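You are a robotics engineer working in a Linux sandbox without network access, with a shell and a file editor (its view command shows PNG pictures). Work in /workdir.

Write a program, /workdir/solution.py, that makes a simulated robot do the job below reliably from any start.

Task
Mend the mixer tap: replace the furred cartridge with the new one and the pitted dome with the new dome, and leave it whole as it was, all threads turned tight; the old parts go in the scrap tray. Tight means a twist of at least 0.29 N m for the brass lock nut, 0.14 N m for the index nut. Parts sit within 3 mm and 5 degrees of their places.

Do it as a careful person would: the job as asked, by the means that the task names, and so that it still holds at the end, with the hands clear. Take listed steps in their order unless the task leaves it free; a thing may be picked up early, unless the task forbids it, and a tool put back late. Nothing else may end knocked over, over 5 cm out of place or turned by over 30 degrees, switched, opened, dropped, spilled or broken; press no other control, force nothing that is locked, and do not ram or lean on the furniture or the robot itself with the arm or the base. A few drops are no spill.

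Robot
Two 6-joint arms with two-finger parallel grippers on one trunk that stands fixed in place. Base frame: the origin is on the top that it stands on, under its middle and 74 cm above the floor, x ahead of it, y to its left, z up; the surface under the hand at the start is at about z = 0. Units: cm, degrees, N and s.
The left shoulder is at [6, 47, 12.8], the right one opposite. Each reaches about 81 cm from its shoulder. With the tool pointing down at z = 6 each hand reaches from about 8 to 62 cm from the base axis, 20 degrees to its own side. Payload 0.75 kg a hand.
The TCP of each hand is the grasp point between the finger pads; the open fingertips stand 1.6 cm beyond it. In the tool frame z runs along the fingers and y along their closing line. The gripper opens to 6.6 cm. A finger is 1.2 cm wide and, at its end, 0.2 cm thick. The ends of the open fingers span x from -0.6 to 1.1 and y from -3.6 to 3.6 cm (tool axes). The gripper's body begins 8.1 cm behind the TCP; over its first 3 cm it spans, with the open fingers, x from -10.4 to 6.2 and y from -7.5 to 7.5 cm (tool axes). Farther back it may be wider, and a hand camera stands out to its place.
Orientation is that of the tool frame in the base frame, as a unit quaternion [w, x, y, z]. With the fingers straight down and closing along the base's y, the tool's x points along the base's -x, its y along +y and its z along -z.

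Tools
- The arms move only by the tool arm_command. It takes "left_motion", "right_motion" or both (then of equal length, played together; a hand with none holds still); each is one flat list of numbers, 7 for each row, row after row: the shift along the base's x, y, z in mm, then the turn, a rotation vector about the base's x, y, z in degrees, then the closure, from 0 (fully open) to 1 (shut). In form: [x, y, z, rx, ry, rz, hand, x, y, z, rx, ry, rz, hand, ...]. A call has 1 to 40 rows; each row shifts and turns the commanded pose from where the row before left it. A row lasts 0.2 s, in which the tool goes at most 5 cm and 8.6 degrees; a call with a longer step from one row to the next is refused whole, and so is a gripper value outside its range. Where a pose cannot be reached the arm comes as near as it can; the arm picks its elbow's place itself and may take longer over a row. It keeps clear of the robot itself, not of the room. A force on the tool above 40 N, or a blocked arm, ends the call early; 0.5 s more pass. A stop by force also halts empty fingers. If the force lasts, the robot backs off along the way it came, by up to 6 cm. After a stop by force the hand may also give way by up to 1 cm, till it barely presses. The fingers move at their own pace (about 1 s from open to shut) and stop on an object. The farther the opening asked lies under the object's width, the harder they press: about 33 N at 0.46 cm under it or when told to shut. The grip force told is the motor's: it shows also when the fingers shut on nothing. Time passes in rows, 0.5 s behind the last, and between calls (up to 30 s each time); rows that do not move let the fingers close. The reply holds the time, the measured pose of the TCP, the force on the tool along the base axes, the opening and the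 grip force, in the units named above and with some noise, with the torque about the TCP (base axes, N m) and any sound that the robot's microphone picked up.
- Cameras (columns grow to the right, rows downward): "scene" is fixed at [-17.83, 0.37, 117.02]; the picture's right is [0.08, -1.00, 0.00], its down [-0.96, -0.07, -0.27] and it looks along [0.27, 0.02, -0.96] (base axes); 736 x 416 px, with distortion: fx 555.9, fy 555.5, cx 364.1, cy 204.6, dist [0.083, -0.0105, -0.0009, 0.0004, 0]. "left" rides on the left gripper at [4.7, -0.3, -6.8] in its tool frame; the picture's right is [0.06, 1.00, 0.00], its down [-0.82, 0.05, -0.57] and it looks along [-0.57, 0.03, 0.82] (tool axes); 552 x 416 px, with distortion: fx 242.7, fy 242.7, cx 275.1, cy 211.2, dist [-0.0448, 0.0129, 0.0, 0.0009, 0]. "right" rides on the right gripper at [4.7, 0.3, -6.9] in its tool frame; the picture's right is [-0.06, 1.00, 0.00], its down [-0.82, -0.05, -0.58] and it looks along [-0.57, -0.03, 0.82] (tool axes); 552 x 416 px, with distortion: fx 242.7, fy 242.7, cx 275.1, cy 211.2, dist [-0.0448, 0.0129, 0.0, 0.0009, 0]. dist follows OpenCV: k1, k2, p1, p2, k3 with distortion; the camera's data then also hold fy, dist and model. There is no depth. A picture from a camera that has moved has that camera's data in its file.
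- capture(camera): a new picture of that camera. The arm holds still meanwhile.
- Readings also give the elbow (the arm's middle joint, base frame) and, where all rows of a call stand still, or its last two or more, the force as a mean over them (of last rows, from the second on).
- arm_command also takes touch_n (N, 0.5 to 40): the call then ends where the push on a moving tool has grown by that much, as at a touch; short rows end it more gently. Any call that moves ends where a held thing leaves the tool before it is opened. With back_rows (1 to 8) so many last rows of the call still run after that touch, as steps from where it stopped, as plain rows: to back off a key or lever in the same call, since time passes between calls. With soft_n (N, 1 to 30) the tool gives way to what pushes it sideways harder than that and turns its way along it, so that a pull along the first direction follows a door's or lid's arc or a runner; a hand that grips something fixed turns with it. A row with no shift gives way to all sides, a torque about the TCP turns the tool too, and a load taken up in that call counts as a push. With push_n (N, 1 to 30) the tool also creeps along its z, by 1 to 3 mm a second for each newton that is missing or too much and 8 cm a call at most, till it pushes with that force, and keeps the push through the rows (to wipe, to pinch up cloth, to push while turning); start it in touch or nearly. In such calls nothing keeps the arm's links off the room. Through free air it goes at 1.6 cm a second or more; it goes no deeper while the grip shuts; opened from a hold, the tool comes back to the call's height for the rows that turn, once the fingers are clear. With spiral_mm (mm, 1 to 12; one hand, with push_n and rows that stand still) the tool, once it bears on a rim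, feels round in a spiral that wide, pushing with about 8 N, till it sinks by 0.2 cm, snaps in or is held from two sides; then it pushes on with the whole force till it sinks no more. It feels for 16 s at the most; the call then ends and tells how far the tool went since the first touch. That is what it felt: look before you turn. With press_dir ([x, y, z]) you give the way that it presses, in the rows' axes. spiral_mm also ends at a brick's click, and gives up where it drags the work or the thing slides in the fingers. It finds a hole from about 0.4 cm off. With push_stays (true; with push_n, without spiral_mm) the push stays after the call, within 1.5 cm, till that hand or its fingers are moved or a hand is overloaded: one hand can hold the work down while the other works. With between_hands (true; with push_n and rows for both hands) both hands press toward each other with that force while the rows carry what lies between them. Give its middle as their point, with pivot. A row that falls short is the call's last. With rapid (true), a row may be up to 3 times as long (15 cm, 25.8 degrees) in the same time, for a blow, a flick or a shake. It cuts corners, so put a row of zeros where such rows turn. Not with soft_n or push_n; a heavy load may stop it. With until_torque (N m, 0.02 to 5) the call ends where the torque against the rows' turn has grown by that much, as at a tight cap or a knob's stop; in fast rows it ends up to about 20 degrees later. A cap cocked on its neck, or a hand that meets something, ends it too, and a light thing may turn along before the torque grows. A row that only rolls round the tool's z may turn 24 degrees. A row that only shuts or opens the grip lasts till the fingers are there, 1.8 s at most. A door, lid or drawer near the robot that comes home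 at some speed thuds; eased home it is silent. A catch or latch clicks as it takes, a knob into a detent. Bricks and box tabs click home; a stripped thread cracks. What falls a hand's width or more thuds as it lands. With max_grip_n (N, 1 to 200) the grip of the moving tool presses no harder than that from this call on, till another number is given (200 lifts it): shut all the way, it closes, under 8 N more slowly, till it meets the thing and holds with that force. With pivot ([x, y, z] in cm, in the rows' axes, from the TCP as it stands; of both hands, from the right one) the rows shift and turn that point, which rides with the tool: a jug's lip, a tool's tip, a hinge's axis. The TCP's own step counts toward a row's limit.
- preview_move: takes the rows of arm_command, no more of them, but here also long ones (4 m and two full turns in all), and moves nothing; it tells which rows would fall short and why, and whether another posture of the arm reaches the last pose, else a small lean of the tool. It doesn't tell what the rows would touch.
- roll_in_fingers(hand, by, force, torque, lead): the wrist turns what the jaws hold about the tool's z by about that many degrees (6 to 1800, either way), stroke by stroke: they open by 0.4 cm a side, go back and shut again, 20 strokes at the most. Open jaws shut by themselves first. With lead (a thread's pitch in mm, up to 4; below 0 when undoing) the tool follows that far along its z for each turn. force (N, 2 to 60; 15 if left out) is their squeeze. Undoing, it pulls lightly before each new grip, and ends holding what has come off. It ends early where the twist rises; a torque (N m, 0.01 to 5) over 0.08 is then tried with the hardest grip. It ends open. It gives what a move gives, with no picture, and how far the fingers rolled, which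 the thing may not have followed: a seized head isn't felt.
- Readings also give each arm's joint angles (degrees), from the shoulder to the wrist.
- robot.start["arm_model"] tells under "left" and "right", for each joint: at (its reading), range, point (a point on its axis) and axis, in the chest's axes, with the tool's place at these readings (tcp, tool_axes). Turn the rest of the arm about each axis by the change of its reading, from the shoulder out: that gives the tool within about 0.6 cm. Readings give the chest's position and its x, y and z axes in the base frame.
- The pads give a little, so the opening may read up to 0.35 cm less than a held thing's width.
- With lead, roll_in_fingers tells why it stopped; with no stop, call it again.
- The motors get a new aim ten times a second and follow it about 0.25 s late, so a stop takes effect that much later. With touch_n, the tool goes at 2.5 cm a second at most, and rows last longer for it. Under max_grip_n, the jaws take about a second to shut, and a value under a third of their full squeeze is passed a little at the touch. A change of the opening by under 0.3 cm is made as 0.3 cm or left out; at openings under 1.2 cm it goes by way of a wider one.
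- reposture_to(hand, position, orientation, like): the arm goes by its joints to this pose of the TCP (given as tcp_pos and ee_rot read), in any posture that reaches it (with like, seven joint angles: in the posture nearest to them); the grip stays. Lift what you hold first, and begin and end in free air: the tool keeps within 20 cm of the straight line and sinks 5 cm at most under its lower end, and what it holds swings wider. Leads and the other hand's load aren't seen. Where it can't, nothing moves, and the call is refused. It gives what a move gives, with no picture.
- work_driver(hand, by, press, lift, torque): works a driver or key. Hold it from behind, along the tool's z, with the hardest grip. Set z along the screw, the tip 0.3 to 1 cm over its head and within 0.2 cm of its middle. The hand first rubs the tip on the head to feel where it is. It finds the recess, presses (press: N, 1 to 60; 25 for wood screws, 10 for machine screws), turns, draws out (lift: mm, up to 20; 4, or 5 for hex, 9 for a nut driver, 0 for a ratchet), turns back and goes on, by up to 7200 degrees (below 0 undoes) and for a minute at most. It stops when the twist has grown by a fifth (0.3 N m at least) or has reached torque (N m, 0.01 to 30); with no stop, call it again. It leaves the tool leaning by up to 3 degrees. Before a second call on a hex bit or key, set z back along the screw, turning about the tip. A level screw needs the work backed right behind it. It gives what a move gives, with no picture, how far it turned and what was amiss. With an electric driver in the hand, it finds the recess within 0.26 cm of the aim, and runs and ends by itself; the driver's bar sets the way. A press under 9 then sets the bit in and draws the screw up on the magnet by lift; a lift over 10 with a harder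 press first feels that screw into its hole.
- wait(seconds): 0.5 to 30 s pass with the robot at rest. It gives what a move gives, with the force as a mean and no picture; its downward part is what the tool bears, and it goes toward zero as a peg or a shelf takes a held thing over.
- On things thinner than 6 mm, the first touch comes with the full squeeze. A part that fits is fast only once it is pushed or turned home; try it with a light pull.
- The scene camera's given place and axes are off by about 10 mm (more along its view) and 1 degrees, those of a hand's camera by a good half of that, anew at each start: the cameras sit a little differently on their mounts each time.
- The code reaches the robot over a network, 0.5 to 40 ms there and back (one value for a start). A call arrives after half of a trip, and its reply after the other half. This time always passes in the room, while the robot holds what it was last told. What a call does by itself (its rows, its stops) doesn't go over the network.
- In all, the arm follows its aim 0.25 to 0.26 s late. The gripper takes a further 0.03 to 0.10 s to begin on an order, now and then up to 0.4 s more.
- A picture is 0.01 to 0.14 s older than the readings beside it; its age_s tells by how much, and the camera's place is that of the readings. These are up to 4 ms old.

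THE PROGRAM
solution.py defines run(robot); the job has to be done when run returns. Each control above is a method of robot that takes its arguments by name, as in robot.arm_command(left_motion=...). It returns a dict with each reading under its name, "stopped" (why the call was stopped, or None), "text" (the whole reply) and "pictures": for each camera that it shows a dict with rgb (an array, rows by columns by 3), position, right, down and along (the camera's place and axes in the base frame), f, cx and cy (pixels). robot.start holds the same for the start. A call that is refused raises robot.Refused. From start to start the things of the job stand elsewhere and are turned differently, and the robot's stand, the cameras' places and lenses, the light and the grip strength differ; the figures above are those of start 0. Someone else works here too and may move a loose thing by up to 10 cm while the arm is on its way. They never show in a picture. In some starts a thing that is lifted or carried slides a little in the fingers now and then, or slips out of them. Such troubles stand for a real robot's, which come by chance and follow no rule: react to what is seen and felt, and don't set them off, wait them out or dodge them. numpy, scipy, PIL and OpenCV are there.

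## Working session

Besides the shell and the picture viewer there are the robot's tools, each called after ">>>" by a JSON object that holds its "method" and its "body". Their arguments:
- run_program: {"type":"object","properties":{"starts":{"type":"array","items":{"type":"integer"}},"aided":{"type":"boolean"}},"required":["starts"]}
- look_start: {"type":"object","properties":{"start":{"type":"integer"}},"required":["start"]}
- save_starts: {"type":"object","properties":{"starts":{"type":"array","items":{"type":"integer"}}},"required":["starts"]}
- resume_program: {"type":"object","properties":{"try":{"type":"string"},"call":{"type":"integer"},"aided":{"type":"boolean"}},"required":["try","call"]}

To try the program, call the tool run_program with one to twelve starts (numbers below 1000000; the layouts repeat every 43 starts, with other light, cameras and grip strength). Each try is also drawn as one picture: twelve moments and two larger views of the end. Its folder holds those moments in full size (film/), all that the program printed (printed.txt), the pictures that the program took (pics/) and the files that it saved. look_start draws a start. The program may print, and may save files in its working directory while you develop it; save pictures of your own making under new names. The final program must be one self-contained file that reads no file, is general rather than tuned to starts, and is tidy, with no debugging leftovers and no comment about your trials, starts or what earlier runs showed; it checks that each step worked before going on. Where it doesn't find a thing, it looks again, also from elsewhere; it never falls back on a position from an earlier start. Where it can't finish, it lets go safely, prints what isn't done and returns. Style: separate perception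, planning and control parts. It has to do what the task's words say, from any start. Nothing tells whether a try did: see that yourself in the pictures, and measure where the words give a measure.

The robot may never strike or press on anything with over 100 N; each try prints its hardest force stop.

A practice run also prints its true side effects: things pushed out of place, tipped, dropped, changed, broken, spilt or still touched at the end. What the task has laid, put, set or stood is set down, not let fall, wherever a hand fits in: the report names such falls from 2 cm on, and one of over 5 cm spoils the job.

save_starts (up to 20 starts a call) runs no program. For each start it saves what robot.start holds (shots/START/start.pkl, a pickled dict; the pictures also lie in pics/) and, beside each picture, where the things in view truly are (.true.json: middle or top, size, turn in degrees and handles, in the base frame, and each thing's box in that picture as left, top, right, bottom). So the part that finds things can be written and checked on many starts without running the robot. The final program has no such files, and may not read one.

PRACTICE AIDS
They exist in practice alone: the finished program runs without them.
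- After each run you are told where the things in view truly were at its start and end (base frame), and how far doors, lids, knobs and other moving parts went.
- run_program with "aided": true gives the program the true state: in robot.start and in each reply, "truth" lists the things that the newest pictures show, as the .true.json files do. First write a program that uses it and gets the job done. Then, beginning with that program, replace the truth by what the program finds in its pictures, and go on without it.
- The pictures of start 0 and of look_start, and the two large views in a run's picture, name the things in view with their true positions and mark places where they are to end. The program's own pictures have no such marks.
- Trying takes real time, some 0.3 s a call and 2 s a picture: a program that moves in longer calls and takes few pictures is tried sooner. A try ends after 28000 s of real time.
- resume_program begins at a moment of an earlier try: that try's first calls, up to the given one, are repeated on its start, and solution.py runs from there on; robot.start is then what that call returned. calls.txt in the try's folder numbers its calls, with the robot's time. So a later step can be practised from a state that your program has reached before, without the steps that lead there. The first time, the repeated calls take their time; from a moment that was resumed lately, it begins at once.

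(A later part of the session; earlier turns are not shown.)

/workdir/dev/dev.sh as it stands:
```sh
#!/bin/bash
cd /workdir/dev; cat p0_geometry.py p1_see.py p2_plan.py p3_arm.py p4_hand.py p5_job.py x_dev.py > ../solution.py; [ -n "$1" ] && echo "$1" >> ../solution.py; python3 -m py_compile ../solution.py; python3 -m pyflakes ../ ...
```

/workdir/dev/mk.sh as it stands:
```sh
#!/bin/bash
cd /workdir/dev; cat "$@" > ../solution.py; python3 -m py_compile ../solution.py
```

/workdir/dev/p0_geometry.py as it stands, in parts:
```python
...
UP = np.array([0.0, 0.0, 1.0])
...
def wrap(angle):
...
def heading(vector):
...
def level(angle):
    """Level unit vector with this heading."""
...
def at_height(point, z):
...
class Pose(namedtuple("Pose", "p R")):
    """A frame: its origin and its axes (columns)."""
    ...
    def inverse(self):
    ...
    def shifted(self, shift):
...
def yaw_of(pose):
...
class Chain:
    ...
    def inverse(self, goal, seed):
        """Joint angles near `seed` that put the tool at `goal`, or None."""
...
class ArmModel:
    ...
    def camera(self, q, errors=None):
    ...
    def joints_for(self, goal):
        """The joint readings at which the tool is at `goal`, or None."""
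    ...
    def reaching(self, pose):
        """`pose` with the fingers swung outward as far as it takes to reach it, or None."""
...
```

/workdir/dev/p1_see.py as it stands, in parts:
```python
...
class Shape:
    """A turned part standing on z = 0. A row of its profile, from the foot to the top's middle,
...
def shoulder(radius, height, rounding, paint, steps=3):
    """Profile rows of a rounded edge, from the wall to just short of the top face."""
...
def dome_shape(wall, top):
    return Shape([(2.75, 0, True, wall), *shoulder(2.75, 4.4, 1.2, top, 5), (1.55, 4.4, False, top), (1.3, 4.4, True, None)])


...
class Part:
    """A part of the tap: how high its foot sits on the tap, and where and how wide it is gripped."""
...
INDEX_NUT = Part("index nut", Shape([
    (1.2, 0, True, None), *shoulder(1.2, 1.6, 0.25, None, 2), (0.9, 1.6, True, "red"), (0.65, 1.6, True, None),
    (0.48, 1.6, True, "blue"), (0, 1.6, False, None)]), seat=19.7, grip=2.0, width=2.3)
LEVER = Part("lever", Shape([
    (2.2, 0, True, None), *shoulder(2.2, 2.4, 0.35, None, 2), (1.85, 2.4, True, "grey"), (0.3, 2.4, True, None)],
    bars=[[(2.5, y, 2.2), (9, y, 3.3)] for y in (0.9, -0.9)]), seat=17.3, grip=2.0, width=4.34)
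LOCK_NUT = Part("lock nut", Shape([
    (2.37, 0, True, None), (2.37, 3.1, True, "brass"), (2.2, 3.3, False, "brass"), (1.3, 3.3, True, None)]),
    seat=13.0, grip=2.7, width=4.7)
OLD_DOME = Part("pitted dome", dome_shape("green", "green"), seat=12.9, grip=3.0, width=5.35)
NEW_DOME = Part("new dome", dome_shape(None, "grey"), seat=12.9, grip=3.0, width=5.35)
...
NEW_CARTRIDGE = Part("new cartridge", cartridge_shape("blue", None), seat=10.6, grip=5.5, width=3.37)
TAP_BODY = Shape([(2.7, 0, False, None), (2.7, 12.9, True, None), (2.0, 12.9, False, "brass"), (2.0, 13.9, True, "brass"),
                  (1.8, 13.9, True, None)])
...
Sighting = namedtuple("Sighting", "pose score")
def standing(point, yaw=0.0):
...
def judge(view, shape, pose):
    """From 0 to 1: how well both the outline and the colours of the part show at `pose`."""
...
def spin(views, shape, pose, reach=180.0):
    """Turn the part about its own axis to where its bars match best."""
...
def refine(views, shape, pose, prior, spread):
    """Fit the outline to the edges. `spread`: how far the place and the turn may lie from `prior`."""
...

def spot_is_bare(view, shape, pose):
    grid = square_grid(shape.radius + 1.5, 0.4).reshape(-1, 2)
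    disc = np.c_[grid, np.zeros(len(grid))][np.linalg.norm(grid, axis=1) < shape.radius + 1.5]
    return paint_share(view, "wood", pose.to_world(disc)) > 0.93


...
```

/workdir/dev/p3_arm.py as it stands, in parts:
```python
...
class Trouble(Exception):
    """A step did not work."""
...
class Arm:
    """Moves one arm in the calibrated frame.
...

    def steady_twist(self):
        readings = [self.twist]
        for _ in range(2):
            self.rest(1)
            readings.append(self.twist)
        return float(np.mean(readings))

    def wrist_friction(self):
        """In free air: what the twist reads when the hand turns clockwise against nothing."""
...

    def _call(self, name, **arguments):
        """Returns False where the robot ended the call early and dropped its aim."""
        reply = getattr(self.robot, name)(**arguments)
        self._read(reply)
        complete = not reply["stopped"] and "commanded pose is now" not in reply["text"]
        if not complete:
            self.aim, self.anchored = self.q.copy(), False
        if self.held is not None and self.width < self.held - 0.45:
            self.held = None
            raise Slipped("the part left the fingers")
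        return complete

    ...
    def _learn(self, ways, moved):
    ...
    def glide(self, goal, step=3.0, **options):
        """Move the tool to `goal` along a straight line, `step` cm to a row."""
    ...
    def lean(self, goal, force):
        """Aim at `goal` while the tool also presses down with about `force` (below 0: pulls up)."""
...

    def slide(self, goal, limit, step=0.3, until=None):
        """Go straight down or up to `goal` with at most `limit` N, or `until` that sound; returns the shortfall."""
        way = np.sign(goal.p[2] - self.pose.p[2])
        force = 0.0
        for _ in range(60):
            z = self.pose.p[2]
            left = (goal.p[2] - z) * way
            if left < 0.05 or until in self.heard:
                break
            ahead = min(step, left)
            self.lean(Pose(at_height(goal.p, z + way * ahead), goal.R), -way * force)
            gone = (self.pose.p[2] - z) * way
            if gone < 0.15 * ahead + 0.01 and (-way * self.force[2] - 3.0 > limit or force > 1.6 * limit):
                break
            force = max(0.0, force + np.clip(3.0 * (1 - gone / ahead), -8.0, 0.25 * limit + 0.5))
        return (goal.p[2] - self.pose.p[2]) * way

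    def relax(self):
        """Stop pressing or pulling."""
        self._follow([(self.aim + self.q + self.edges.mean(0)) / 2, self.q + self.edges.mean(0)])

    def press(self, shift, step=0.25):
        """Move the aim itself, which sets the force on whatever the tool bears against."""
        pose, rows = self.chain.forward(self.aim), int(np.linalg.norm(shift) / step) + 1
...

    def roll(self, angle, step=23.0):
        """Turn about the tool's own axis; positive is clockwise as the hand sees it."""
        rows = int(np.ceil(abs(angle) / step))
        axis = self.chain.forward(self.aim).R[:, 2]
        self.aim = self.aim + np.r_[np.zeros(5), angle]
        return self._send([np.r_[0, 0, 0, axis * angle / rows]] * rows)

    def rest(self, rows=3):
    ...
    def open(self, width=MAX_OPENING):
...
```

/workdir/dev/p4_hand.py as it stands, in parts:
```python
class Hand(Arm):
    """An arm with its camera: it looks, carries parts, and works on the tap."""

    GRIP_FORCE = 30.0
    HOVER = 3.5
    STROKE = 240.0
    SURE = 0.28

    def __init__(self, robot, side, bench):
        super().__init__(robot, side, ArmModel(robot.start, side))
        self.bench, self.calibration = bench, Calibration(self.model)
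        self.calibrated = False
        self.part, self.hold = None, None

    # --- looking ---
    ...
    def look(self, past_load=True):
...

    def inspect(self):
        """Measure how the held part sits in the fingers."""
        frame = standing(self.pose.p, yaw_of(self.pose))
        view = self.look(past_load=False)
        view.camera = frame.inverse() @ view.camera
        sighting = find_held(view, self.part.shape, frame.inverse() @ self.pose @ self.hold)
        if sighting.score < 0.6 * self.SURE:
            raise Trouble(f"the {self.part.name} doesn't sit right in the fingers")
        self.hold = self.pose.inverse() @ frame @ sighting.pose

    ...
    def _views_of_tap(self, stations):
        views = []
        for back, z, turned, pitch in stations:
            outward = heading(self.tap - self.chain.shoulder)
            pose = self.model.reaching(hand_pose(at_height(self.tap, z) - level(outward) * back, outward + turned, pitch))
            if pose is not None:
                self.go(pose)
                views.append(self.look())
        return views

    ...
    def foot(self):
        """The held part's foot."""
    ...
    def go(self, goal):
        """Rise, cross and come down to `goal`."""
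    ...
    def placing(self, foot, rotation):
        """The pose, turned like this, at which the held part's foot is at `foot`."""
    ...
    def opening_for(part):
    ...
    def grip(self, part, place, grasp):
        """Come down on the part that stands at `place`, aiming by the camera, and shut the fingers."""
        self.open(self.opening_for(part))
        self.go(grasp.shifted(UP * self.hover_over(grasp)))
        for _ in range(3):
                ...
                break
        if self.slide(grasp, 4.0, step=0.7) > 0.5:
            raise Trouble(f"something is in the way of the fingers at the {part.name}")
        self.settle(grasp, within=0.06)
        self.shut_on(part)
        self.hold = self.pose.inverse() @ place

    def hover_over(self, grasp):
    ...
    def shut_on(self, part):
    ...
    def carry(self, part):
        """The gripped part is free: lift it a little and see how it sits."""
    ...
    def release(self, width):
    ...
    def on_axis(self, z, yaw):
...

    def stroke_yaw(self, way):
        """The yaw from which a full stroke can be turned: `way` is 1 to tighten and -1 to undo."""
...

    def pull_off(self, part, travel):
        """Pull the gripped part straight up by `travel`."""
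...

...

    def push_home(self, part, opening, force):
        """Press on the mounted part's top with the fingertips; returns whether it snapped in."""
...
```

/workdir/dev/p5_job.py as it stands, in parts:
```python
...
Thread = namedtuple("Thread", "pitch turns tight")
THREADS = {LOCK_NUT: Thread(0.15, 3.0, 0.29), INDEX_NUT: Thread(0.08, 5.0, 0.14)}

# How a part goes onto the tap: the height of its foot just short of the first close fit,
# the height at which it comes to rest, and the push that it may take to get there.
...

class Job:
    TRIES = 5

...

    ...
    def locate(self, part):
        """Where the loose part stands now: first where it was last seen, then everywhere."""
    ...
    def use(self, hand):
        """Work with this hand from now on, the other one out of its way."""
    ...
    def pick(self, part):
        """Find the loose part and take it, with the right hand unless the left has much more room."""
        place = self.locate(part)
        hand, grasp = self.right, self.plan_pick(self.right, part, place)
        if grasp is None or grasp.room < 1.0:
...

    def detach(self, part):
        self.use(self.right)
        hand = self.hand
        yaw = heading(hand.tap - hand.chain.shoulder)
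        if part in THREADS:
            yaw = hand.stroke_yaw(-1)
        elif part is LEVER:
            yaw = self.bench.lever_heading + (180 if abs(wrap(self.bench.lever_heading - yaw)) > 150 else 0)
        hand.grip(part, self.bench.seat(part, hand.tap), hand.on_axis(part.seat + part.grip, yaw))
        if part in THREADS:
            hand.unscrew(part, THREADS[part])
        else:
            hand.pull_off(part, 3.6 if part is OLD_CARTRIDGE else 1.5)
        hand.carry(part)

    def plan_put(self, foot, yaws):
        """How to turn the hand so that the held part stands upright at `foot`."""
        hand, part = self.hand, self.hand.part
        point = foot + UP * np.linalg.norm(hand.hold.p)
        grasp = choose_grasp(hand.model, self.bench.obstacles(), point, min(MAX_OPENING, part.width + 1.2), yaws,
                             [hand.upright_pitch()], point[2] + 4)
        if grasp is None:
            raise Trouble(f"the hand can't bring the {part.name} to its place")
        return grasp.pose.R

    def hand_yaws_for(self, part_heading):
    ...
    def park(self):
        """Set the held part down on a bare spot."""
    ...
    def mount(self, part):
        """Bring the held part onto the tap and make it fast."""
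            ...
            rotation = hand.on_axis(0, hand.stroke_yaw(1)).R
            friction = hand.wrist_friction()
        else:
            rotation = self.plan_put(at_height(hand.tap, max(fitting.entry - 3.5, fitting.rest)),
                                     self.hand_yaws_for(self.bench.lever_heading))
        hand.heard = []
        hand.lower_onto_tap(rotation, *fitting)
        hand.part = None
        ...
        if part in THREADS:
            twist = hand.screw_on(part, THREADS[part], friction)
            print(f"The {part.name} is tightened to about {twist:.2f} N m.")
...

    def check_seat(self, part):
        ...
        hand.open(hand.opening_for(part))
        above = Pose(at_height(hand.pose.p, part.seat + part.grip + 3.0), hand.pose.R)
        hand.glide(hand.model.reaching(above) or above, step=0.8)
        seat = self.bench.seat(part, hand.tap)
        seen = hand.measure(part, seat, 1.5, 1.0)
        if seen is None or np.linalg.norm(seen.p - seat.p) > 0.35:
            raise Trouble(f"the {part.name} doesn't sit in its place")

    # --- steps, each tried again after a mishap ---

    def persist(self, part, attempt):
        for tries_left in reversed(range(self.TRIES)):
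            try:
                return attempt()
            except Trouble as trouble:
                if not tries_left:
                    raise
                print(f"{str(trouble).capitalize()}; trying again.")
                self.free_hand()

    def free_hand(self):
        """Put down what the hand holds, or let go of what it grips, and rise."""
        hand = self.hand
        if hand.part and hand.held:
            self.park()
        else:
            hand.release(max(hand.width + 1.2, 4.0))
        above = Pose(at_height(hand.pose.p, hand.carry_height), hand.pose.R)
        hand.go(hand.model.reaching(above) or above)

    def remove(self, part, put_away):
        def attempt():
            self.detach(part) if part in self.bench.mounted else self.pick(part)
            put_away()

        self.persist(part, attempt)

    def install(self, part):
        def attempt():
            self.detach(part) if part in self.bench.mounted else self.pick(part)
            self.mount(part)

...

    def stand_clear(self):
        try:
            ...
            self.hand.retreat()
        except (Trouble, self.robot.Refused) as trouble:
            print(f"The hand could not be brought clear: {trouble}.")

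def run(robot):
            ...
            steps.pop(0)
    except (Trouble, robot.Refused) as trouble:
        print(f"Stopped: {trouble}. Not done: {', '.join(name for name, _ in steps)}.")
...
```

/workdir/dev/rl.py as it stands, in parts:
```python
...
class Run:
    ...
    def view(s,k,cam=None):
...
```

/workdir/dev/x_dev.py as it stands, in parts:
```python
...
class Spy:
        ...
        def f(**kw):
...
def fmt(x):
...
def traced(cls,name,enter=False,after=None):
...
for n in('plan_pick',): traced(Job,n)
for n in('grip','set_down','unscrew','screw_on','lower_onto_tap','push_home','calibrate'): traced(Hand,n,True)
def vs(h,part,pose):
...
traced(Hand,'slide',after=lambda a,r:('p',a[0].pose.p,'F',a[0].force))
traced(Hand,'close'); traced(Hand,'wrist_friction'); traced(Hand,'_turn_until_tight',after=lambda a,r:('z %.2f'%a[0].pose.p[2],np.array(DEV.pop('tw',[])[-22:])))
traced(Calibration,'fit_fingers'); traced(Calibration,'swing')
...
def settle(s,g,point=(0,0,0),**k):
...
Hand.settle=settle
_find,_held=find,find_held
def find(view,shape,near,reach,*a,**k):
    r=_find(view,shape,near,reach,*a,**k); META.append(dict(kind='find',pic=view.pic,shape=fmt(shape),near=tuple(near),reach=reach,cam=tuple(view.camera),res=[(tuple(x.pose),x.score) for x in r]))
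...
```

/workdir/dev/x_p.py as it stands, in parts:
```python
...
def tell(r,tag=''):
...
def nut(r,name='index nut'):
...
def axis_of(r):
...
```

View /workdir/view/a.png

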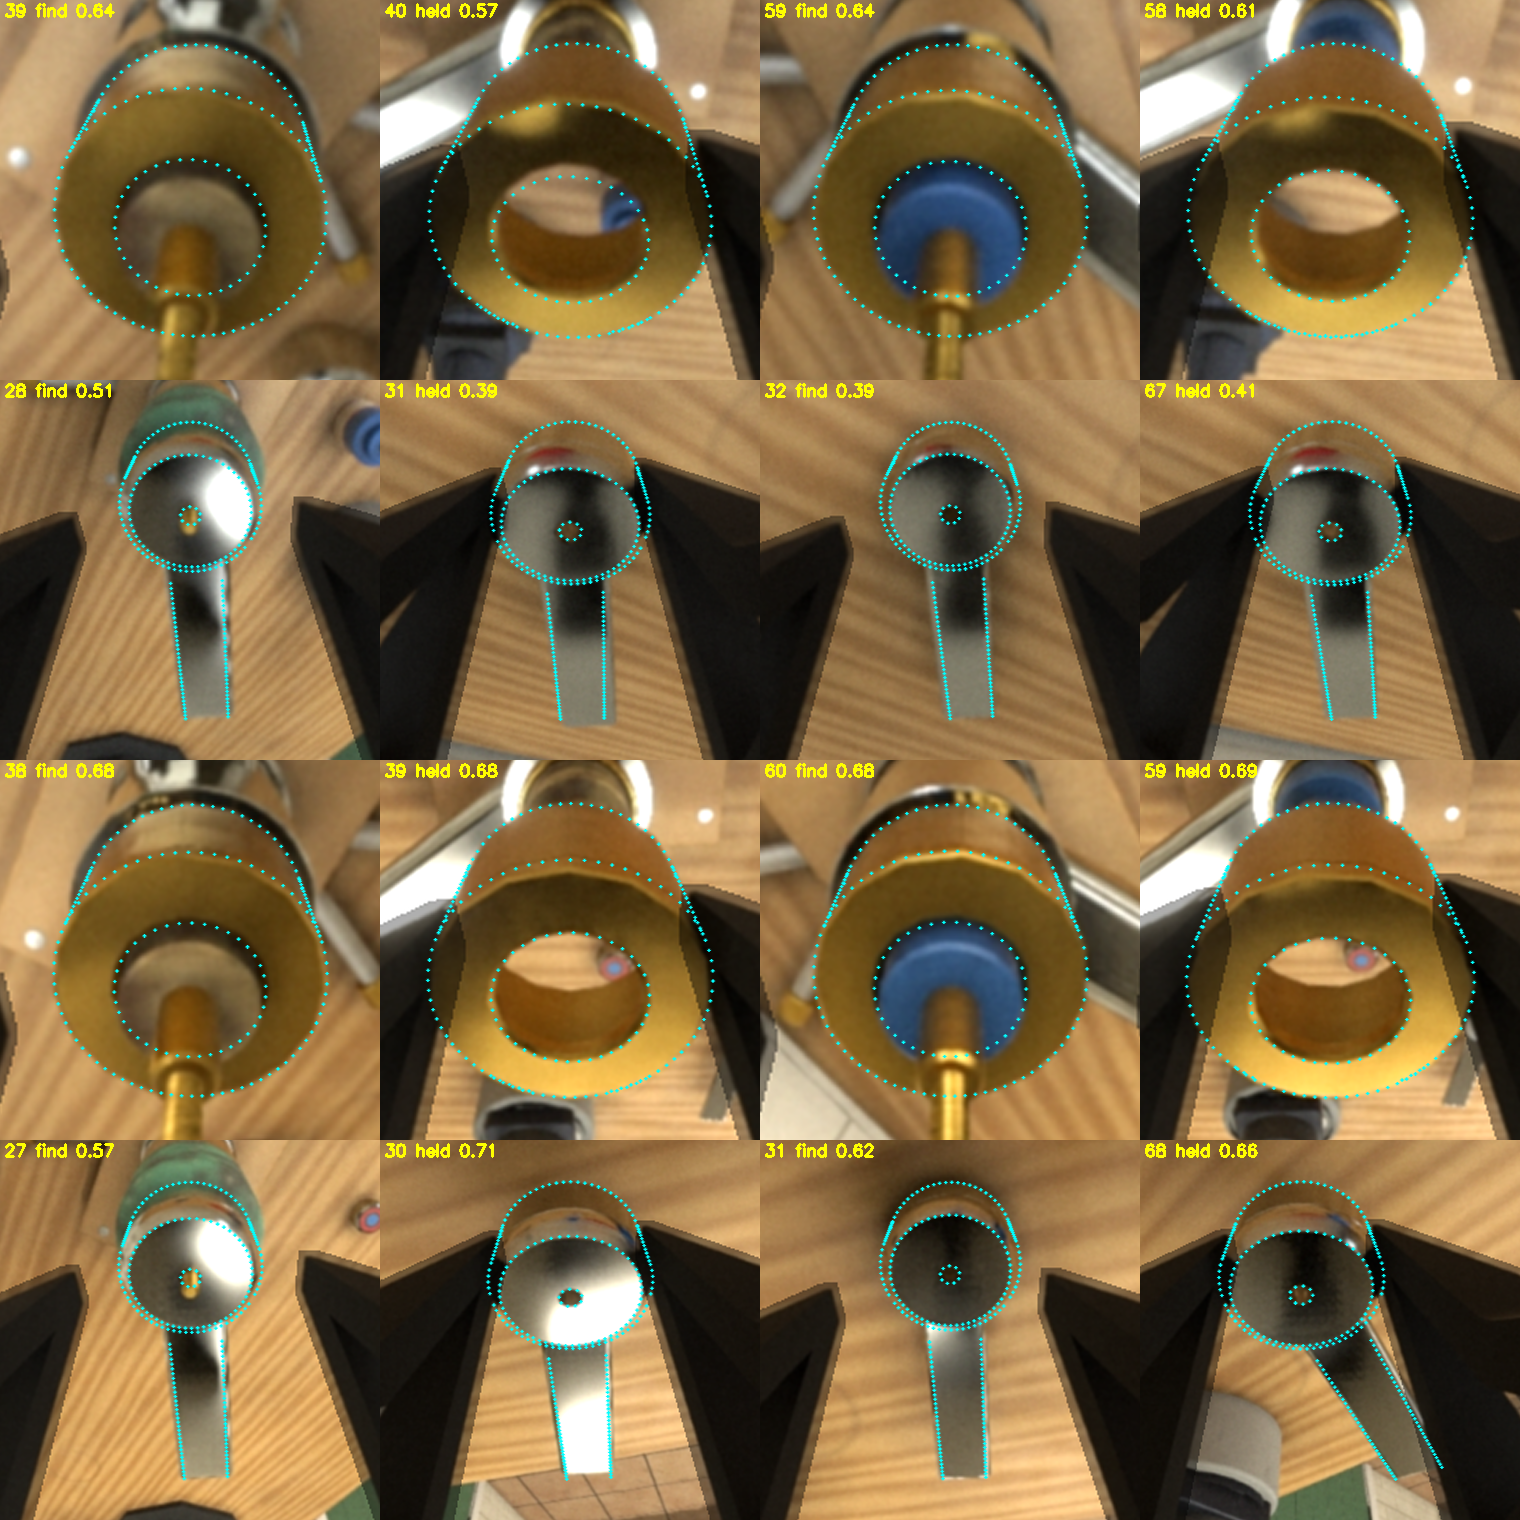

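```bash
cd /workdir/dev && cat > t6.py <<'E'
exec(open('/workdir/dev/rl.py').read())
import sys
def truth(R,m,name):
    vm=R.vm[m['pic']]
    for t in vm['truth'] or []:
        if name in t['name']:
            c=np.array([*t['centre'][:2],t['foot_top_z'][0]],float)
            if name=='lever': c-=level(t['yaw']+270)*3.45
            T=[x for x in R.start['truth'] if x['name']=='index nut'][0]['centre']
            return c+at_height(R.tap-T,0),t['yaw']+270
def samples(name,tags):
    out=[]
    for tag in tags:
        R=Run(tag)
        for m in R.meta:
            if m['kind'] in('find','held') and m['shape']==name and m['res'] and m.get('reach',0)<=3 and m['res'][0][1]>.3 and m['pic']>20:
                t=truth(R,m,name)
                if t is None or np.linalg.norm((t[0]-R.tap)[:2])>2: continue
                v=R.view(m['pic'],m['cam']); p=Pose(*m['res'][0][0]); z=t[0][2]
                if m['kind']=='held': z-=Pose(*R.vm[m['pic']]['tool']).p[2]
                out.append((v,p,z,m['kind']))
    return out
def rate(S,shape):
    e=[];s=[]
    for v,p,z,kind in S:
        p0=Pose(p.p+(v.camera.p-p.p)*((z-p.p[2])/(v.camera.p[2]-p.p[2])),p.R)
        q=refine([v],shape,p0,p0,[1,1,1,.5,2 if kind=='held' else .5,10 if len(shape.bars) else 0]); e.append(q.p[2]-z); s.append(judge(v,shape,q))
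    return np.mean(s),np.mean(e),np.std(e)
def tune(name,make,x,steps,tags=('029_start0','029_start12','029_start8')):
    S=samples(name,tags); x=np.array(x,float); f=lambda x:(lambda r:(r[0]-.5*abs(r[1])-.3*r[2],r))(rate(S,make(*x))); best=f(x); print(name,len(S),x,np.array(best[1]))
    for it in range(4):
        ch=False
        for k,st in enumerate(steps):
            for d in(st,-st):
                y=x.copy(); y[k]+=d; r=f(y)
                if r[0]>best[0]+.002: x,best,ch=y,r,True; break
        if not ch: break
    print('  ->',x,np.array(best[1]))
if __name__=='__main__':
    tune('lock nut',lambda r0,r1,h,ri:Shape([(r0,0,True,None),(r1,h,True,'brass'),(ri,h,True,None)]),[2.38,2.38,3.3,1.3],[.03,.03,.05,.03])
    tune('lever',lambda r,ro,rt,w,z0,z1,L:Shape([(r,0,True,None),*shoulder(r,2.4,ro,None,2),(rt,2.4,True,'grey'),(.3,2.4,True,None)],bars=[[(2.5,y,z0),(L,y,z1)] for y in(w,-w)]),[2.2,.35,1.85,1.0,2.2,3.3,9],[.03,.1,.03,.05,.15,.15,0])
    tune('index nut',lambda r,ro,rt,r2,r3:Shape([(r,0,True,None),*shoulder(r,1.6,ro,None,2),(rt,1.6,True,'red'),(r2,1.6,True,None),(r3,1.6,True,'blue'),(0,1.6,False,None)]),[1.2,.25,.9,.65,.48],[.02,.05,.02,.02,.02])
    for n,w,t in(('pitted dome','green','green'),('new dome',None,'grey')):
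        tune(n,lambda r,ro,ri:Shape([(r,0,True,w),*shoulder(r,4.4,ro,t,5),(r-ro,4.4,False,t),(ri,4.4,True,None)]),[2.75,1.2,1.3],[.03,.1,.03])
E
time python3 t6.py
```

```text
lock nut 10 [2.38 2.38 3.3  1.3 ] [ 0.66 -0.06  0.08]
  -> [2.35 2.35 3.3  1.36] [0.71 0.01 0.07]
lever 14 [2.2  0.35 1.85 1.   2.2  3.3  9.  ] [0.56 0.01 0.08]
  -> [2.17 0.45 1.85 1.   2.05 3.3  9.  ] [0.61 0.04 0.06]
index nut 13 [1.2  0.25 0.9  0.65 0.48] [ 0.69 -0.04  0.06]
  -> [1.2  0.3  0.9  0.65 0.48] [ 0.69 -0.01  0.07]
pitted dome 6 [2.75 1.2  1.3 ] [0.66 0.1  0.04]
  -> [2.78 1.2  1.3 ] [0.67 0.   0.03]
new dome 4 [2.75 1.2  1.3 ] [0.53 0.07 0.04]
  -> [2.78 1.2  1.3 ] [ 0.52 -0.01  0.03]
real	0m39.980s
user	0m39.922s
sys	0m0.160s
```

```bash
cd /workdir/dev && grep -E 'turn_until' ../runs/029_start12/log.txt | tail -1 | cut -c1-80; cat > x_q.py <<'E'
def run(robot):
    r=robot.start; tell(r); ax=axis_of(r); nut(robot.capture(camera='right'))
    for k in range(12):
        r=robot.arm_command(right_motion=[0,0,0,*map(float,4*ax),1.0]); tell(r,k)
        if k%2: nut(robot.capture(camera='right'))
        if r['stopped'] or r['right_joint angles'][6]>168: break
E
./mk.sh p0_geometry.py x_p.py x_q.py
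```

```text
1051    _turn_until_tight [0.08, 5.00, 0.14] 0.07 10.00 -> 0.24 z 21.70 [0.1  0.
```

>>> {"method": "resume_program", "body": {"try": "029_start12", "call": 1051, "aided": true}}

```text
start 12: the program ran to its end; ended at 1165 s after 19 calls; force stops 1, the hardest at 46 N; side effects: mixer top is still touched; picture: runs/032_start12/film.png
truly, at the start (base frame, cm): new cartridge middle [19.9, -21.7, 5.0], turned -28.0 degrees; new dome middle [41.1, -22.1, 2.2], turned 114.0 degrees; tap lever middle [27.3, -2.0, 19.0], turned -150.0 degrees; index nut middle [29.0, -5.0, 20.5], turned -150.0 degrees; pitted dome middle [29.0, -5.0, 15.1], turned -150.0 degrees; mixer scrap top [24.1, -38.1, 0.4], turned -68.0 degrees; scrap tray middle [24.1, -38.1, 1.3], turned -68.0 degrees; large float middle [10.0, -29.0, 1.3], turned -79.0 degrees; tap leaflet middle [50.6, 15.5, 13.3], turned -88.0 degrees
truly, at the end (base frame, cm): new dome middle [29.0, -4.9, 15.1], turned 143.0 degrees; tap lever middle [27.3, -2.1, 19.0], turned -150.0 degrees; index nut middle [29.0, -5.0, 20.5], turned -101.0 degrees; furred cartridge middle [26.2, -33.7, 5.4], turned -154.0 degrees; pitted dome middle [23.1, -40.8, 2.6], turned -152.0 degrees; mixer scrap top [24.2, -38.0, 0.4], turned -68.0 degrees; tap leaflet middle [50.6, 15.5, 13.3], turned -88.0 degrees; large float middle [10.0, -29.0, 1.3], turned -79.0 degrees; scrap tray middle [24.2, -38.0, 1.3], turned -68.0 degrees
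 [28.81 -4.61 21.65] F [4.2 7.4 7.2] T [-0.02  0.05  0.3 ] w 2.27 j6 119.1 []
    [([29.0, -5.0, 20.5], -95.0, 0)]
0 [28.82 -4.6  21.65] F [3.4 5.1 5.2] T [-0.08  0.13  0.32] w 2.27 j6 123.1 []
1 [28.81 -4.59 21.64] F [4.9 9.8 7.8] T [-0.1   0.08  0.37] w 2.29 j6 127.0 []
    [([29.0, -5.0, 20.5], -101.0, 0)]
2 [28.81 -4.53 21.61] F [5.1 9.5 6.2] T [-0.12  0.01  0.42] w 2.29 j6 131.2 []
3 [28.8  -4.45 21.63] F [ 3.1  5.9 -0.7] T [-0.05  0.14  0.37] w 2.27 j6 135.3 []
    [([29.0, -5.0, 20.5], -101.0, 0)]
4 [28.79 -4.37 21.63] F [0.2 1.6 0.1] T [-0.04  0.02  0.28] w 2.23 j6 139.4 []
5 [28.84 -4.29 21.61] F [ 3.9  7.2 -0.7] T [-0.09  0.17  0.34] w 2.21 j6 143.2 []
    [([29.0, -5.0, 20.5], -101.0, 0)]
6 [28.83 -4.21 21.63] F [ 4.2  8.2 -1. ] T [-0.11  0.18  0.39] w 2.21 j6 147.1 []
7 [28.87 -4.11 21.65] F [-0.9  1.   0.9] T [ 0.36 -0.05  0.29] w 2.14 j6 151.4 []
    [([29.0, -5.0, 20.5], -101.0, 0)]
8 [28.91 -4.05 21.63] F [4.8 7.8 0. ] T [-0.07  0.08  0.31] w 2.11 j6 155.5 []
9 [28.97 -3.98 21.63] F [ 5.3 11.5  0. ] T [-0.05  0.16  0.35] w 2.05 j6 159.3 []
    [([29.0, -5.0, 20.5], -101.0, 0)]
10 [29.03 -3.91 21.64] F [ 5.7 10.2  0.7] T [-0.09  0.21  0.41] w 2.02 j6 163.2 []
11 [29.08 -3.88 21.64] F [ 4.   6.6 -0.3] T [ 0.44 -0.11  0.56] w 2.02 j6 167.0 []
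    [([29.0, -5.0, 20.5], -101.0, 0)]
```

```bash
cd /workdir/dev && python3 - <<'E'
def sub(f,*pairs):
    s=open(f).read()
    for a,b in pairs:
        if isinstance(a,tuple):
            i=s.index(a[0]); j=s.index(a[1],i) if a[1] else len(s); s=s[:i]+b+s[j:]
        else:
            assert a in s,(f,a); s=s.replace(a,b)
    open(f,'w').write(s)
import inspect
open('ed.py','w').write(inspect.getsource(sub) if False else '''def sub(f,*pairs):
    s=open(f).read()
    for a,b in pairs:
        if isinstance(a,tuple):
            i=s.index(a[0]); j=s.index(a[1],i) if a[1] else len(s); s=s[:i]+b+s[j:]
        else:
            assert a in s,(f,a); s=s.replace(a,b)
    open(f,'w').write(s)
''')
sub('p1_see.py',
("Shape([(2.75, 0, True, wall), *shoulder(2.75, 4.4, 1.2, top, 5), (1.55, 4.4, False, top), (1.3, 4.4, True, None)])",
 "Shape([(2.78, 0, True, wall), *shoulder(2.78, 4.4, 1.2, top, 5), (1.58, 4.4, False, top), (1.3, 4.4, True, None)])"),
("*shoulder(1.2, 1.6, 0.25, None, 2)","*shoulder(1.2, 1.6, 0.3, None, 2)"),
("(2.2, 0, True, None), *shoulder(2.2, 2.4, 0.35, None, 2), (1.85, 2.4, True, \"grey\")","(2.18, 0, True, None), *shoulder(2.18, 2.4, 0.4, None, 2), (1.85, 2.4, True, \"grey\")"),
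("bars=[[(2.5, y, 2.2), (9, y, 3.3)] for y in (0.9, -0.9)]","bars=[[(2.5, y, 2.1), (9, y, 3.3)] for y in (1, -1)]"),
(('LOCK_NUT = Part','OLD_DOME ='),'''LOCK_NUT = Part("lock nut", Shape([(2.36, 0, True, None), (2.36, 3.3, True, "brass"), (1.35, 3.3, True, None)]),
                seat=13.0, grip=2.7, width=4.7)
'''),
('def spot_is_bare(view, shape, pose):','''def find_on_tap(view, shape, seat, rise):
    """The best sighting of a part on the tap's axis, at most `rise` above its seat."""
    poses = [seat.shifted(UP * z) for z in np.arange(0.0, rise + 0.01, 0.3)]
    if len(shape.bars):
        poses = [spin([view], shape, pose, 9.0) for pose in poses]
    poses = sorted(poses, key=lambda pose: -judge(view, shape, pose))[:4]
    fits = [refine([view], shape, pose, pose, [0.08, 0.08, 0.3, 0, 0, 5 if len(shape.bars) else 0]) for pose in poses]
    return max((Sighting(pose, judge(view, shape, pose)) for pose in fits), key=lambda sighting: sighting.score)


def spot_is_bare(view, shape, pose):'''))
sub('p3_arm.py',
(('    def steady_twist','    def _call'),'''    def steady_twist(self):
        readings = [self.twist]
        for _ in range(2):
            self.rest(1)
            readings.append(self.twist)
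        return float(np.mean(readings))

'''),
('''        reply = getattr(self.robot, name)(**arguments)
        self._read(reply)
''','''        try:
            reply = getattr(self.robot, name)(**arguments)
        except self.robot.Refused as refusal:
            self.aim, self.anchored = self.q + self.edges.mean(0), False
            raise Trouble(f"the robot refused a move ({refusal})") from None
        self._read(reply)
'''),
(('    def slide','    def relax'),'''    def slide(self, goal, limit, step=0.3, until=None):
        """Go straight down or up to `goal` with at most `limit` N, or `until` that sound; returns the shortfall."""
        way = np.sign(goal.p[2] - self.pose.p[2])
        force = 0.0
        for _ in range(80):
            z, before = self.pose.p[2], self.q
            left = (goal.p[2] - z) * way
            if left < 0.05 or until in self.heard:
                break
            ahead = min(step, left)
            self.lean(Pose(at_height(goal.p, z + way * ahead), goal.R), -way * force)
            gone = (self.pose.p[2] - z) * way
            if gone < 0.15 * ahead + 0.01 and (-way * self.force[2] - 3.0 > limit or force > 1.6 * limit):
                break
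            if force == 0 and gone > 0.8 * ahead:
                self._learn(np.sign(self.q - before) * (np.abs(self.q - before) > 0.15), self.q - before)
            elif gone > ahead + 0.3:
                force = 0.0
            else:
                force = max(0.0, force + np.clip(3.0 * (1 - gone / ahead), -8.0, 0.25 * limit + 0.5))
        return (goal.p[2] - self.pose.p[2]) * way

'''),
("def roll(self, angle, step=23.0):","def roll(self, angle, step=23.5):"))
sub('p4_hand.py',
("    STROKE = 240.0\n","    STROKE = 235.0\n"),
('''    def inspect(self):''','''    def see_on_tap(self, part, rise):
        """The pose of a part on the tap, from just above it and, failing that, from other sides; or None."""
        yaw = yaw_of(self.pose)
        outward = heading(self.tap - self.chain.shoulder)
        for other in (None, outward + 70, outward - 70):
            if other is not None:
                self.go(self.over_tap(max(self.pose.p[2], self.bench.top + 2.6), other))
            sighting = find_on_tap(self.look(), part.shape, self.bench.seat(part, self.tap), rise)
            if sighting.score > self.SURE:
                return sighting.pose
        self.go(self.over_tap(self.pose.p[2], yaw))
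        return None

    def inspect(self):'''),
("        yaw = yaw_of(self.pose)\n        outward = heading(self.tap - self.chain.shoulder)\n        for other","        outward = heading(self.tap - self.chain.shoulder)\n        for other"),
("        self.go(self.over_tap(self.pose.p[2], yaw))\n",""),
('''        if self.slide(grasp, 4.0, step=0.7) > 0.5:
            raise Trouble(f"something is in the way of the fingers at the {part.name}")
        self.settle(grasp, within=0.06)
        self.shut_on(part)
        self.hold = self.pose.inverse() @ place
''','''        self._come_down_and_shut(part, place, grasp)

    def grip_on_tap(self, part, yaw):
        """Grip the tap's topmost part; returns False if it isn't there."""
        self.open(self.opening_for(part))
        self.go(self.over_tap(max(part.seat + part.grip + 3.0, self.bench.top + 2.0), yaw))
        place = self.see_on_tap(part, 3.0)
        if place is None:
            return False
        rise = place.p[2] - part.seat
        grasp = self.on_axis(part.seat + part.grip + (rise if rise > 0.25 else 0.0), yaw)
        hover = grasp.shifted(UP * self.hover_over(grasp))
        if abs(wrap(yaw_of(self.pose) - yaw)) > 10:
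            self.go(hover)
        self.settle(hover, within=0.08)
        self._come_down_and_shut(part, Pose(grasp.p - UP * part.grip, place.R), grasp)
        return True

    def _come_down_and_shut(self, part, place, grasp):
        if self.slide(grasp, 4.0, step=0.7) > 0.5:
            raise Trouble(f"something is in the way of the fingers at the {part.name}")
        self.settle(grasp, within=0.06)
        self.shut_on(part)
        self.hold = self.pose.inverse() @ place
'''),
('''    def stroke_yaw(self, way):''','''    def over_tap(self, z, yaw):
        pose = self.model.reaching(self.on_axis(z, yaw))
        if pose is None:
            raise Trouble("the tap is out of reach")
        return pose

    def stroke_yaw(self, way):'''),
(('    def pull_off','    def push_home'),'''    def rises(self, travel, force):
        """Pull the gripped part straight up; returns whether it comes along by `travel`."""
        return self.slide(self.pose.shifted(UP * travel), force, step=0.35) < 0.3

    def _grip_again(self, part, z, way):
        """Let go of the nut, turn back for a new stroke and grip it at the height z."""
        self.release(part.width + 1.1)
        goal = self.on_axis(z, self.stroke_yaw(way))
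        self.roll(self.model.joints_for(goal)[5] - self.q[5])
        self.settle(goal, within=0.06)
        self.shut_on(part)

    def unscrew(self, part, thread):
        """Undo the gripped nut under a steady pull, so that it rises as soon as it is free."""
        for stroke in range(1, int(thread.turns * 360 / self.STROKE) + 6):
            if self.rises(1.1, 9.0):
                return
            z = self.pose.p[2]
            for _ in range(5):
                if self.pose.p[2] < z + 0.25:
                    self.roll(-self.STROKE / 5)
            self.press(UP * 0.3)
            if self.pose.p[2] > z + 0.25 and self.rises(0.9, 13.0):
                return
            self._grip_again(part, part.seat + part.grip + min(stroke * self.STROKE / 360, thread.turns) * thread.pitch, -1)
        raise Trouble(f"the {part.name} doesn't come off its thread")

    def lower_onto_tap(self, rotation, fitting):
        """Lower the held part along the tap's axis until it rests, feeling round where it catches."""
        def over(offset, z):
            return self.placing(at_height(self.tap + offset, z), rotation)

        above = over(0, max(fitting.entry, self.bench.top) + 1.3)
        self.go(self.model.reaching(above) or above)
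        self.inspect()
        start = max(fitting.entry, self.bench.top) + 0.5
        offsets = [0, 0] + [level(a) * r for r, step in ((0.15, 90), (0.3, 60)) for a in range(0, 360, step)]
        for offset in offsets:
            for z in sorted({min(start, max(self.foot[2], fitting.entry + 0.5)), fitting.entry + 0.5}, reverse=True):
                if self.model.joints_for(over(offset, z)) is not None:
                    self.settle(over(offset, z), self.hold.p, within=0.04 if z < fitting.entry + 0.6 else 0.15)
            self.slide(over(offset, fitting.entry - 0.8), min(fitting.force, 6.0), step=0.2)
            if self.foot[2] < fitting.entry - 0.2:
                self.slide(over(0, fitting.rest - 0.5), fitting.force, step=0.3)
                if self.foot[2] < fitting.rest + 0.4:
                    return
            self.slide(over(offset, fitting.entry + 0.5), 25.0, step=0.4)
            self.inspect()
        raise Trouble(f"the {self.part.name} doesn't go onto the tap")

    def _tighten(self, thread, running, step):
        """One stroke. Returns how far it turned and, once the nut is tight, the twist beyond the `running` one."""
        turned, firm = 0.0, []
        while turned < self.STROKE - 1:
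            angle = min(3.0 if firm else step, self.STROKE - turned)
            self.roll(angle)
            turned += angle
            if self.twist - np.median(running) < 0.65 * thread.tight:
                firm = []
                running.append(self.twist)
                continue
            firm.append(self.steady_twist() - np.median(running))
            slipping = len(firm) >= 6 and np.mean(firm[-3:]) < np.mean(firm[-6:-3]) + 0.005
            if firm[-1] > 1.6 * thread.tight or (slipping and np.mean(firm[-4:]) > 1.15 * thread.tight):
                return turned, max(firm)
        return turned, None

    def screw_on(self, part, thread):
        """Turn the gripped nut, which rests on its thread, until it is tight; returns the twist it took."""
        total, running = 0.0, [0.1] * 3
        while total < (thread.turns + 4) * 360:
            self.lean(self.pose, 1.5)
            early = total + self.STROKE < 0.66 * thread.turns * 360
            turned, twist = self._tighten(thread, running, 40.0 if early else 10.0)
            total += turned
            if twist is not None:
                self.roll(-1.0)
                self.release(self.opening_for(part))
                if total < 0.55 * thread.turns * 360:
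                    raise Trouble(f"the {part.name} jams on its thread")
                return twist
            self._grip_again(part, part.seat + part.grip + 0.15, 1)
        raise Trouble(f"the {part.name} doesn't get tight")

'''))
sub('p5_job.py',
("INDEX_NUT: Thread(0.08, 5.0, 0.14)","INDEX_NUT: Thread(0.08, 4.5, 0.14)"),
(('# How a part goes','class Job'),'''# How a part goes onto the tap: the height at which its foot would catch if it were off centre,
# the height at which it comes to rest, and the push that it may take to get there.
Fitting = namedtuple("Fitting", "entry rest force")
FITTINGS = {NEW_CARTRIDGE: Fitting(13.9, 10.6, 27.0), LOCK_NUT: Fitting(15.9, 13.45, 4.0), NEW_DOME: Fitting(16.3, 12.9, 5.0),
            LEVER: Fitting(20.6, 17.3, 10.0), INDEX_NUT: Fitting(20.6, 20.1, 2.0)}


'''),
('''        place = self.locate(part)
        hand, grasp = self.right''','''        self.use(self.right)
        place = self.locate(part)
        hand, grasp = self.right'''),
(('    def detach','    def plan_put'),'''    def detach(self, part):
        """Take the topmost part off the tap; returns False if it isn't there."""
        self.use(self.right)
        hand = self.hand
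        yaw = heading(hand.tap - hand.chain.shoulder)
        if part in THREADS:
            yaw = hand.stroke_yaw(-1)
        elif part is LEVER:
            yaw = self.bench.lever_heading + (180 if abs(wrap(self.bench.lever_heading - yaw)) > 150 else 0)
        if not hand.grip_on_tap(part, yaw):
            self.bench.mounted.remove(part)
            self.bench.loose[part] = standing(hand.tap)
            return False
        if part in THREADS:
            hand.unscrew(part, THREADS[part])
        elif not hand.rises(3.6 if part.seat < TAP_BODY.height - 2 else 1.5, 30.0):
            raise Trouble(f"the {part.name} doesn't come off")
        hand.carry(part)
        return True

    def fetch(self, part):
        if not (part in self.bench.mounted and self.detach(part)):
            self.pick(part)

'''),
('''            friction = hand.wrist_friction()
''',''),
("max(fitting.entry - 3.5, fitting.rest)","fitting.rest"),
("hand.lower_onto_tap(rotation, *fitting)","hand.lower_onto_tap(rotation, fitting)"),
("hand.screw_on(part, THREADS[part], friction)","hand.screw_on(part, THREADS[part])"),
(('        above = Pose(at_height(hand.pose.p, part.seat + part.grip + 3.0)','    def stand_clear'),'''        above = Pose(at_height(hand.pose.p, part.seat + part.grip + 3.0), hand.pose.R)
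        hand.glide(hand.model.reaching(above) or above, step=0.8)
        seen = hand.see_on_tap(part, 1.5)
        if seen is None or seen.p[2] - part.seat > 0.28:
            raise Trouble(f"the {part.name} doesn't sit in its place")
        if part is LEVER and abs(wrap(heading(seen.R[:, 0]) - self.bench.lever_heading)) > 3.5:
            raise Trouble("the lever doesn't point the way it did")

    # --- steps, each tried again after a mishap ---

    def persist(self, part, finish):
        """Take the part from wherever it is and `finish` with it."""
        for attempt in range(1, self.TRIES + 1):
            try:
                if attempt > 1:
                    self.free_hand()
                self.fetch(part)
                return finish()
            except Trouble as trouble:
                self.note_loss()
                if attempt == self.TRIES:
                    raise
                print(f"{str(trouble).capitalize()}; trying again.")

    def note_loss(self):
        """A part that has left the fingers is sought below them: on the tap, if that is there."""
        hand, bench = self.hand, self.bench
        if hand.part and not hand.held:
            if np.linalg.norm((hand.foot - hand.tap)[:2]) < 3:
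                bench.mounted.append(hand.part)
            else:
                bench.loose[hand.part] = standing(at_height(hand.foot, 0))
            hand.part = None

    def free_hand(self):
        """Put down what the hand holds, or let go of what it grips, and rise."""
        hand = self.hand
        if hand.part:
            self.park()
        else:
            if hand.held:
                hand.slide(hand.pose.shifted(-UP * 2), 3.0)
            hand.release(max(hand.width + 1.2, 4.0))
        above = Pose(at_height(hand.pose.p, max(hand.pose.p[2], hand.carry_height)), hand.pose.R)
        hand.go(hand.model.reaching(above) or above)

    def remove(self, part, put_away):
        self.persist(part, put_away)

    def install(self, part):
        self.persist(part, lambda: self.mount(part))

'''),
("except (Trouble, self.robot.Refused) as trouble","except Trouble as trouble"),
("except (Trouble, robot.Refused) as trouble","except Trouble as trouble"))
sub('x_dev.py',
("traced(Hand,'close'); traced(Hand,'wrist_friction'); traced(Hand,'_turn_until_tight',","traced(Hand,'close'); traced(Hand,'see_on_tap',after=lambda a,r:('s%.2f'%DEV['ontap'].score,*vs(a[0],a[1],r))); traced(Hand,'_tighten',"),
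("('grip','set_down'","('grip','grip_on_tap','set_down'"),
("_find,_held=find,find_held\n","""_find,_held,_ontap=find,find_held,find_on_tap
def find_on_tap(view,shape,seat,rise):
    r=DEV['ontap']=_ontap(view,shape,seat,rise); META.append(dict(kind='ontap',pic=view.pic,shape=fmt(shape),near=tuple(seat),reach=rise,cam=tuple(view.camera),res=[(tuple(r.pose),r.score)])); return r
_read=Arm._read
def read(s,r):
    _read(s,r)
    if hasattr(s,'aim'):
        st=[f.name for f in traceback.extract_stack() if f.name not in('g','read','_call','_send','_follow','f','<lambda>')][-4:]
        DEV.setdefault('cf',open('steps.txt','w')) if 'cf' not in DEV else 0
        print(DEV['n'],s.side[0],'/'.join(st),s.pose.p,'j6 %.0f'%s.q[5],'F',s.force,'tw %.2f w %.2f'%(s.twist,s.width),'lag',s.aim-s.q,file=DEV['cf'],flush=True)
Arm._read=read
"""))
E
./dev.sh
```

```text
(no output)
```

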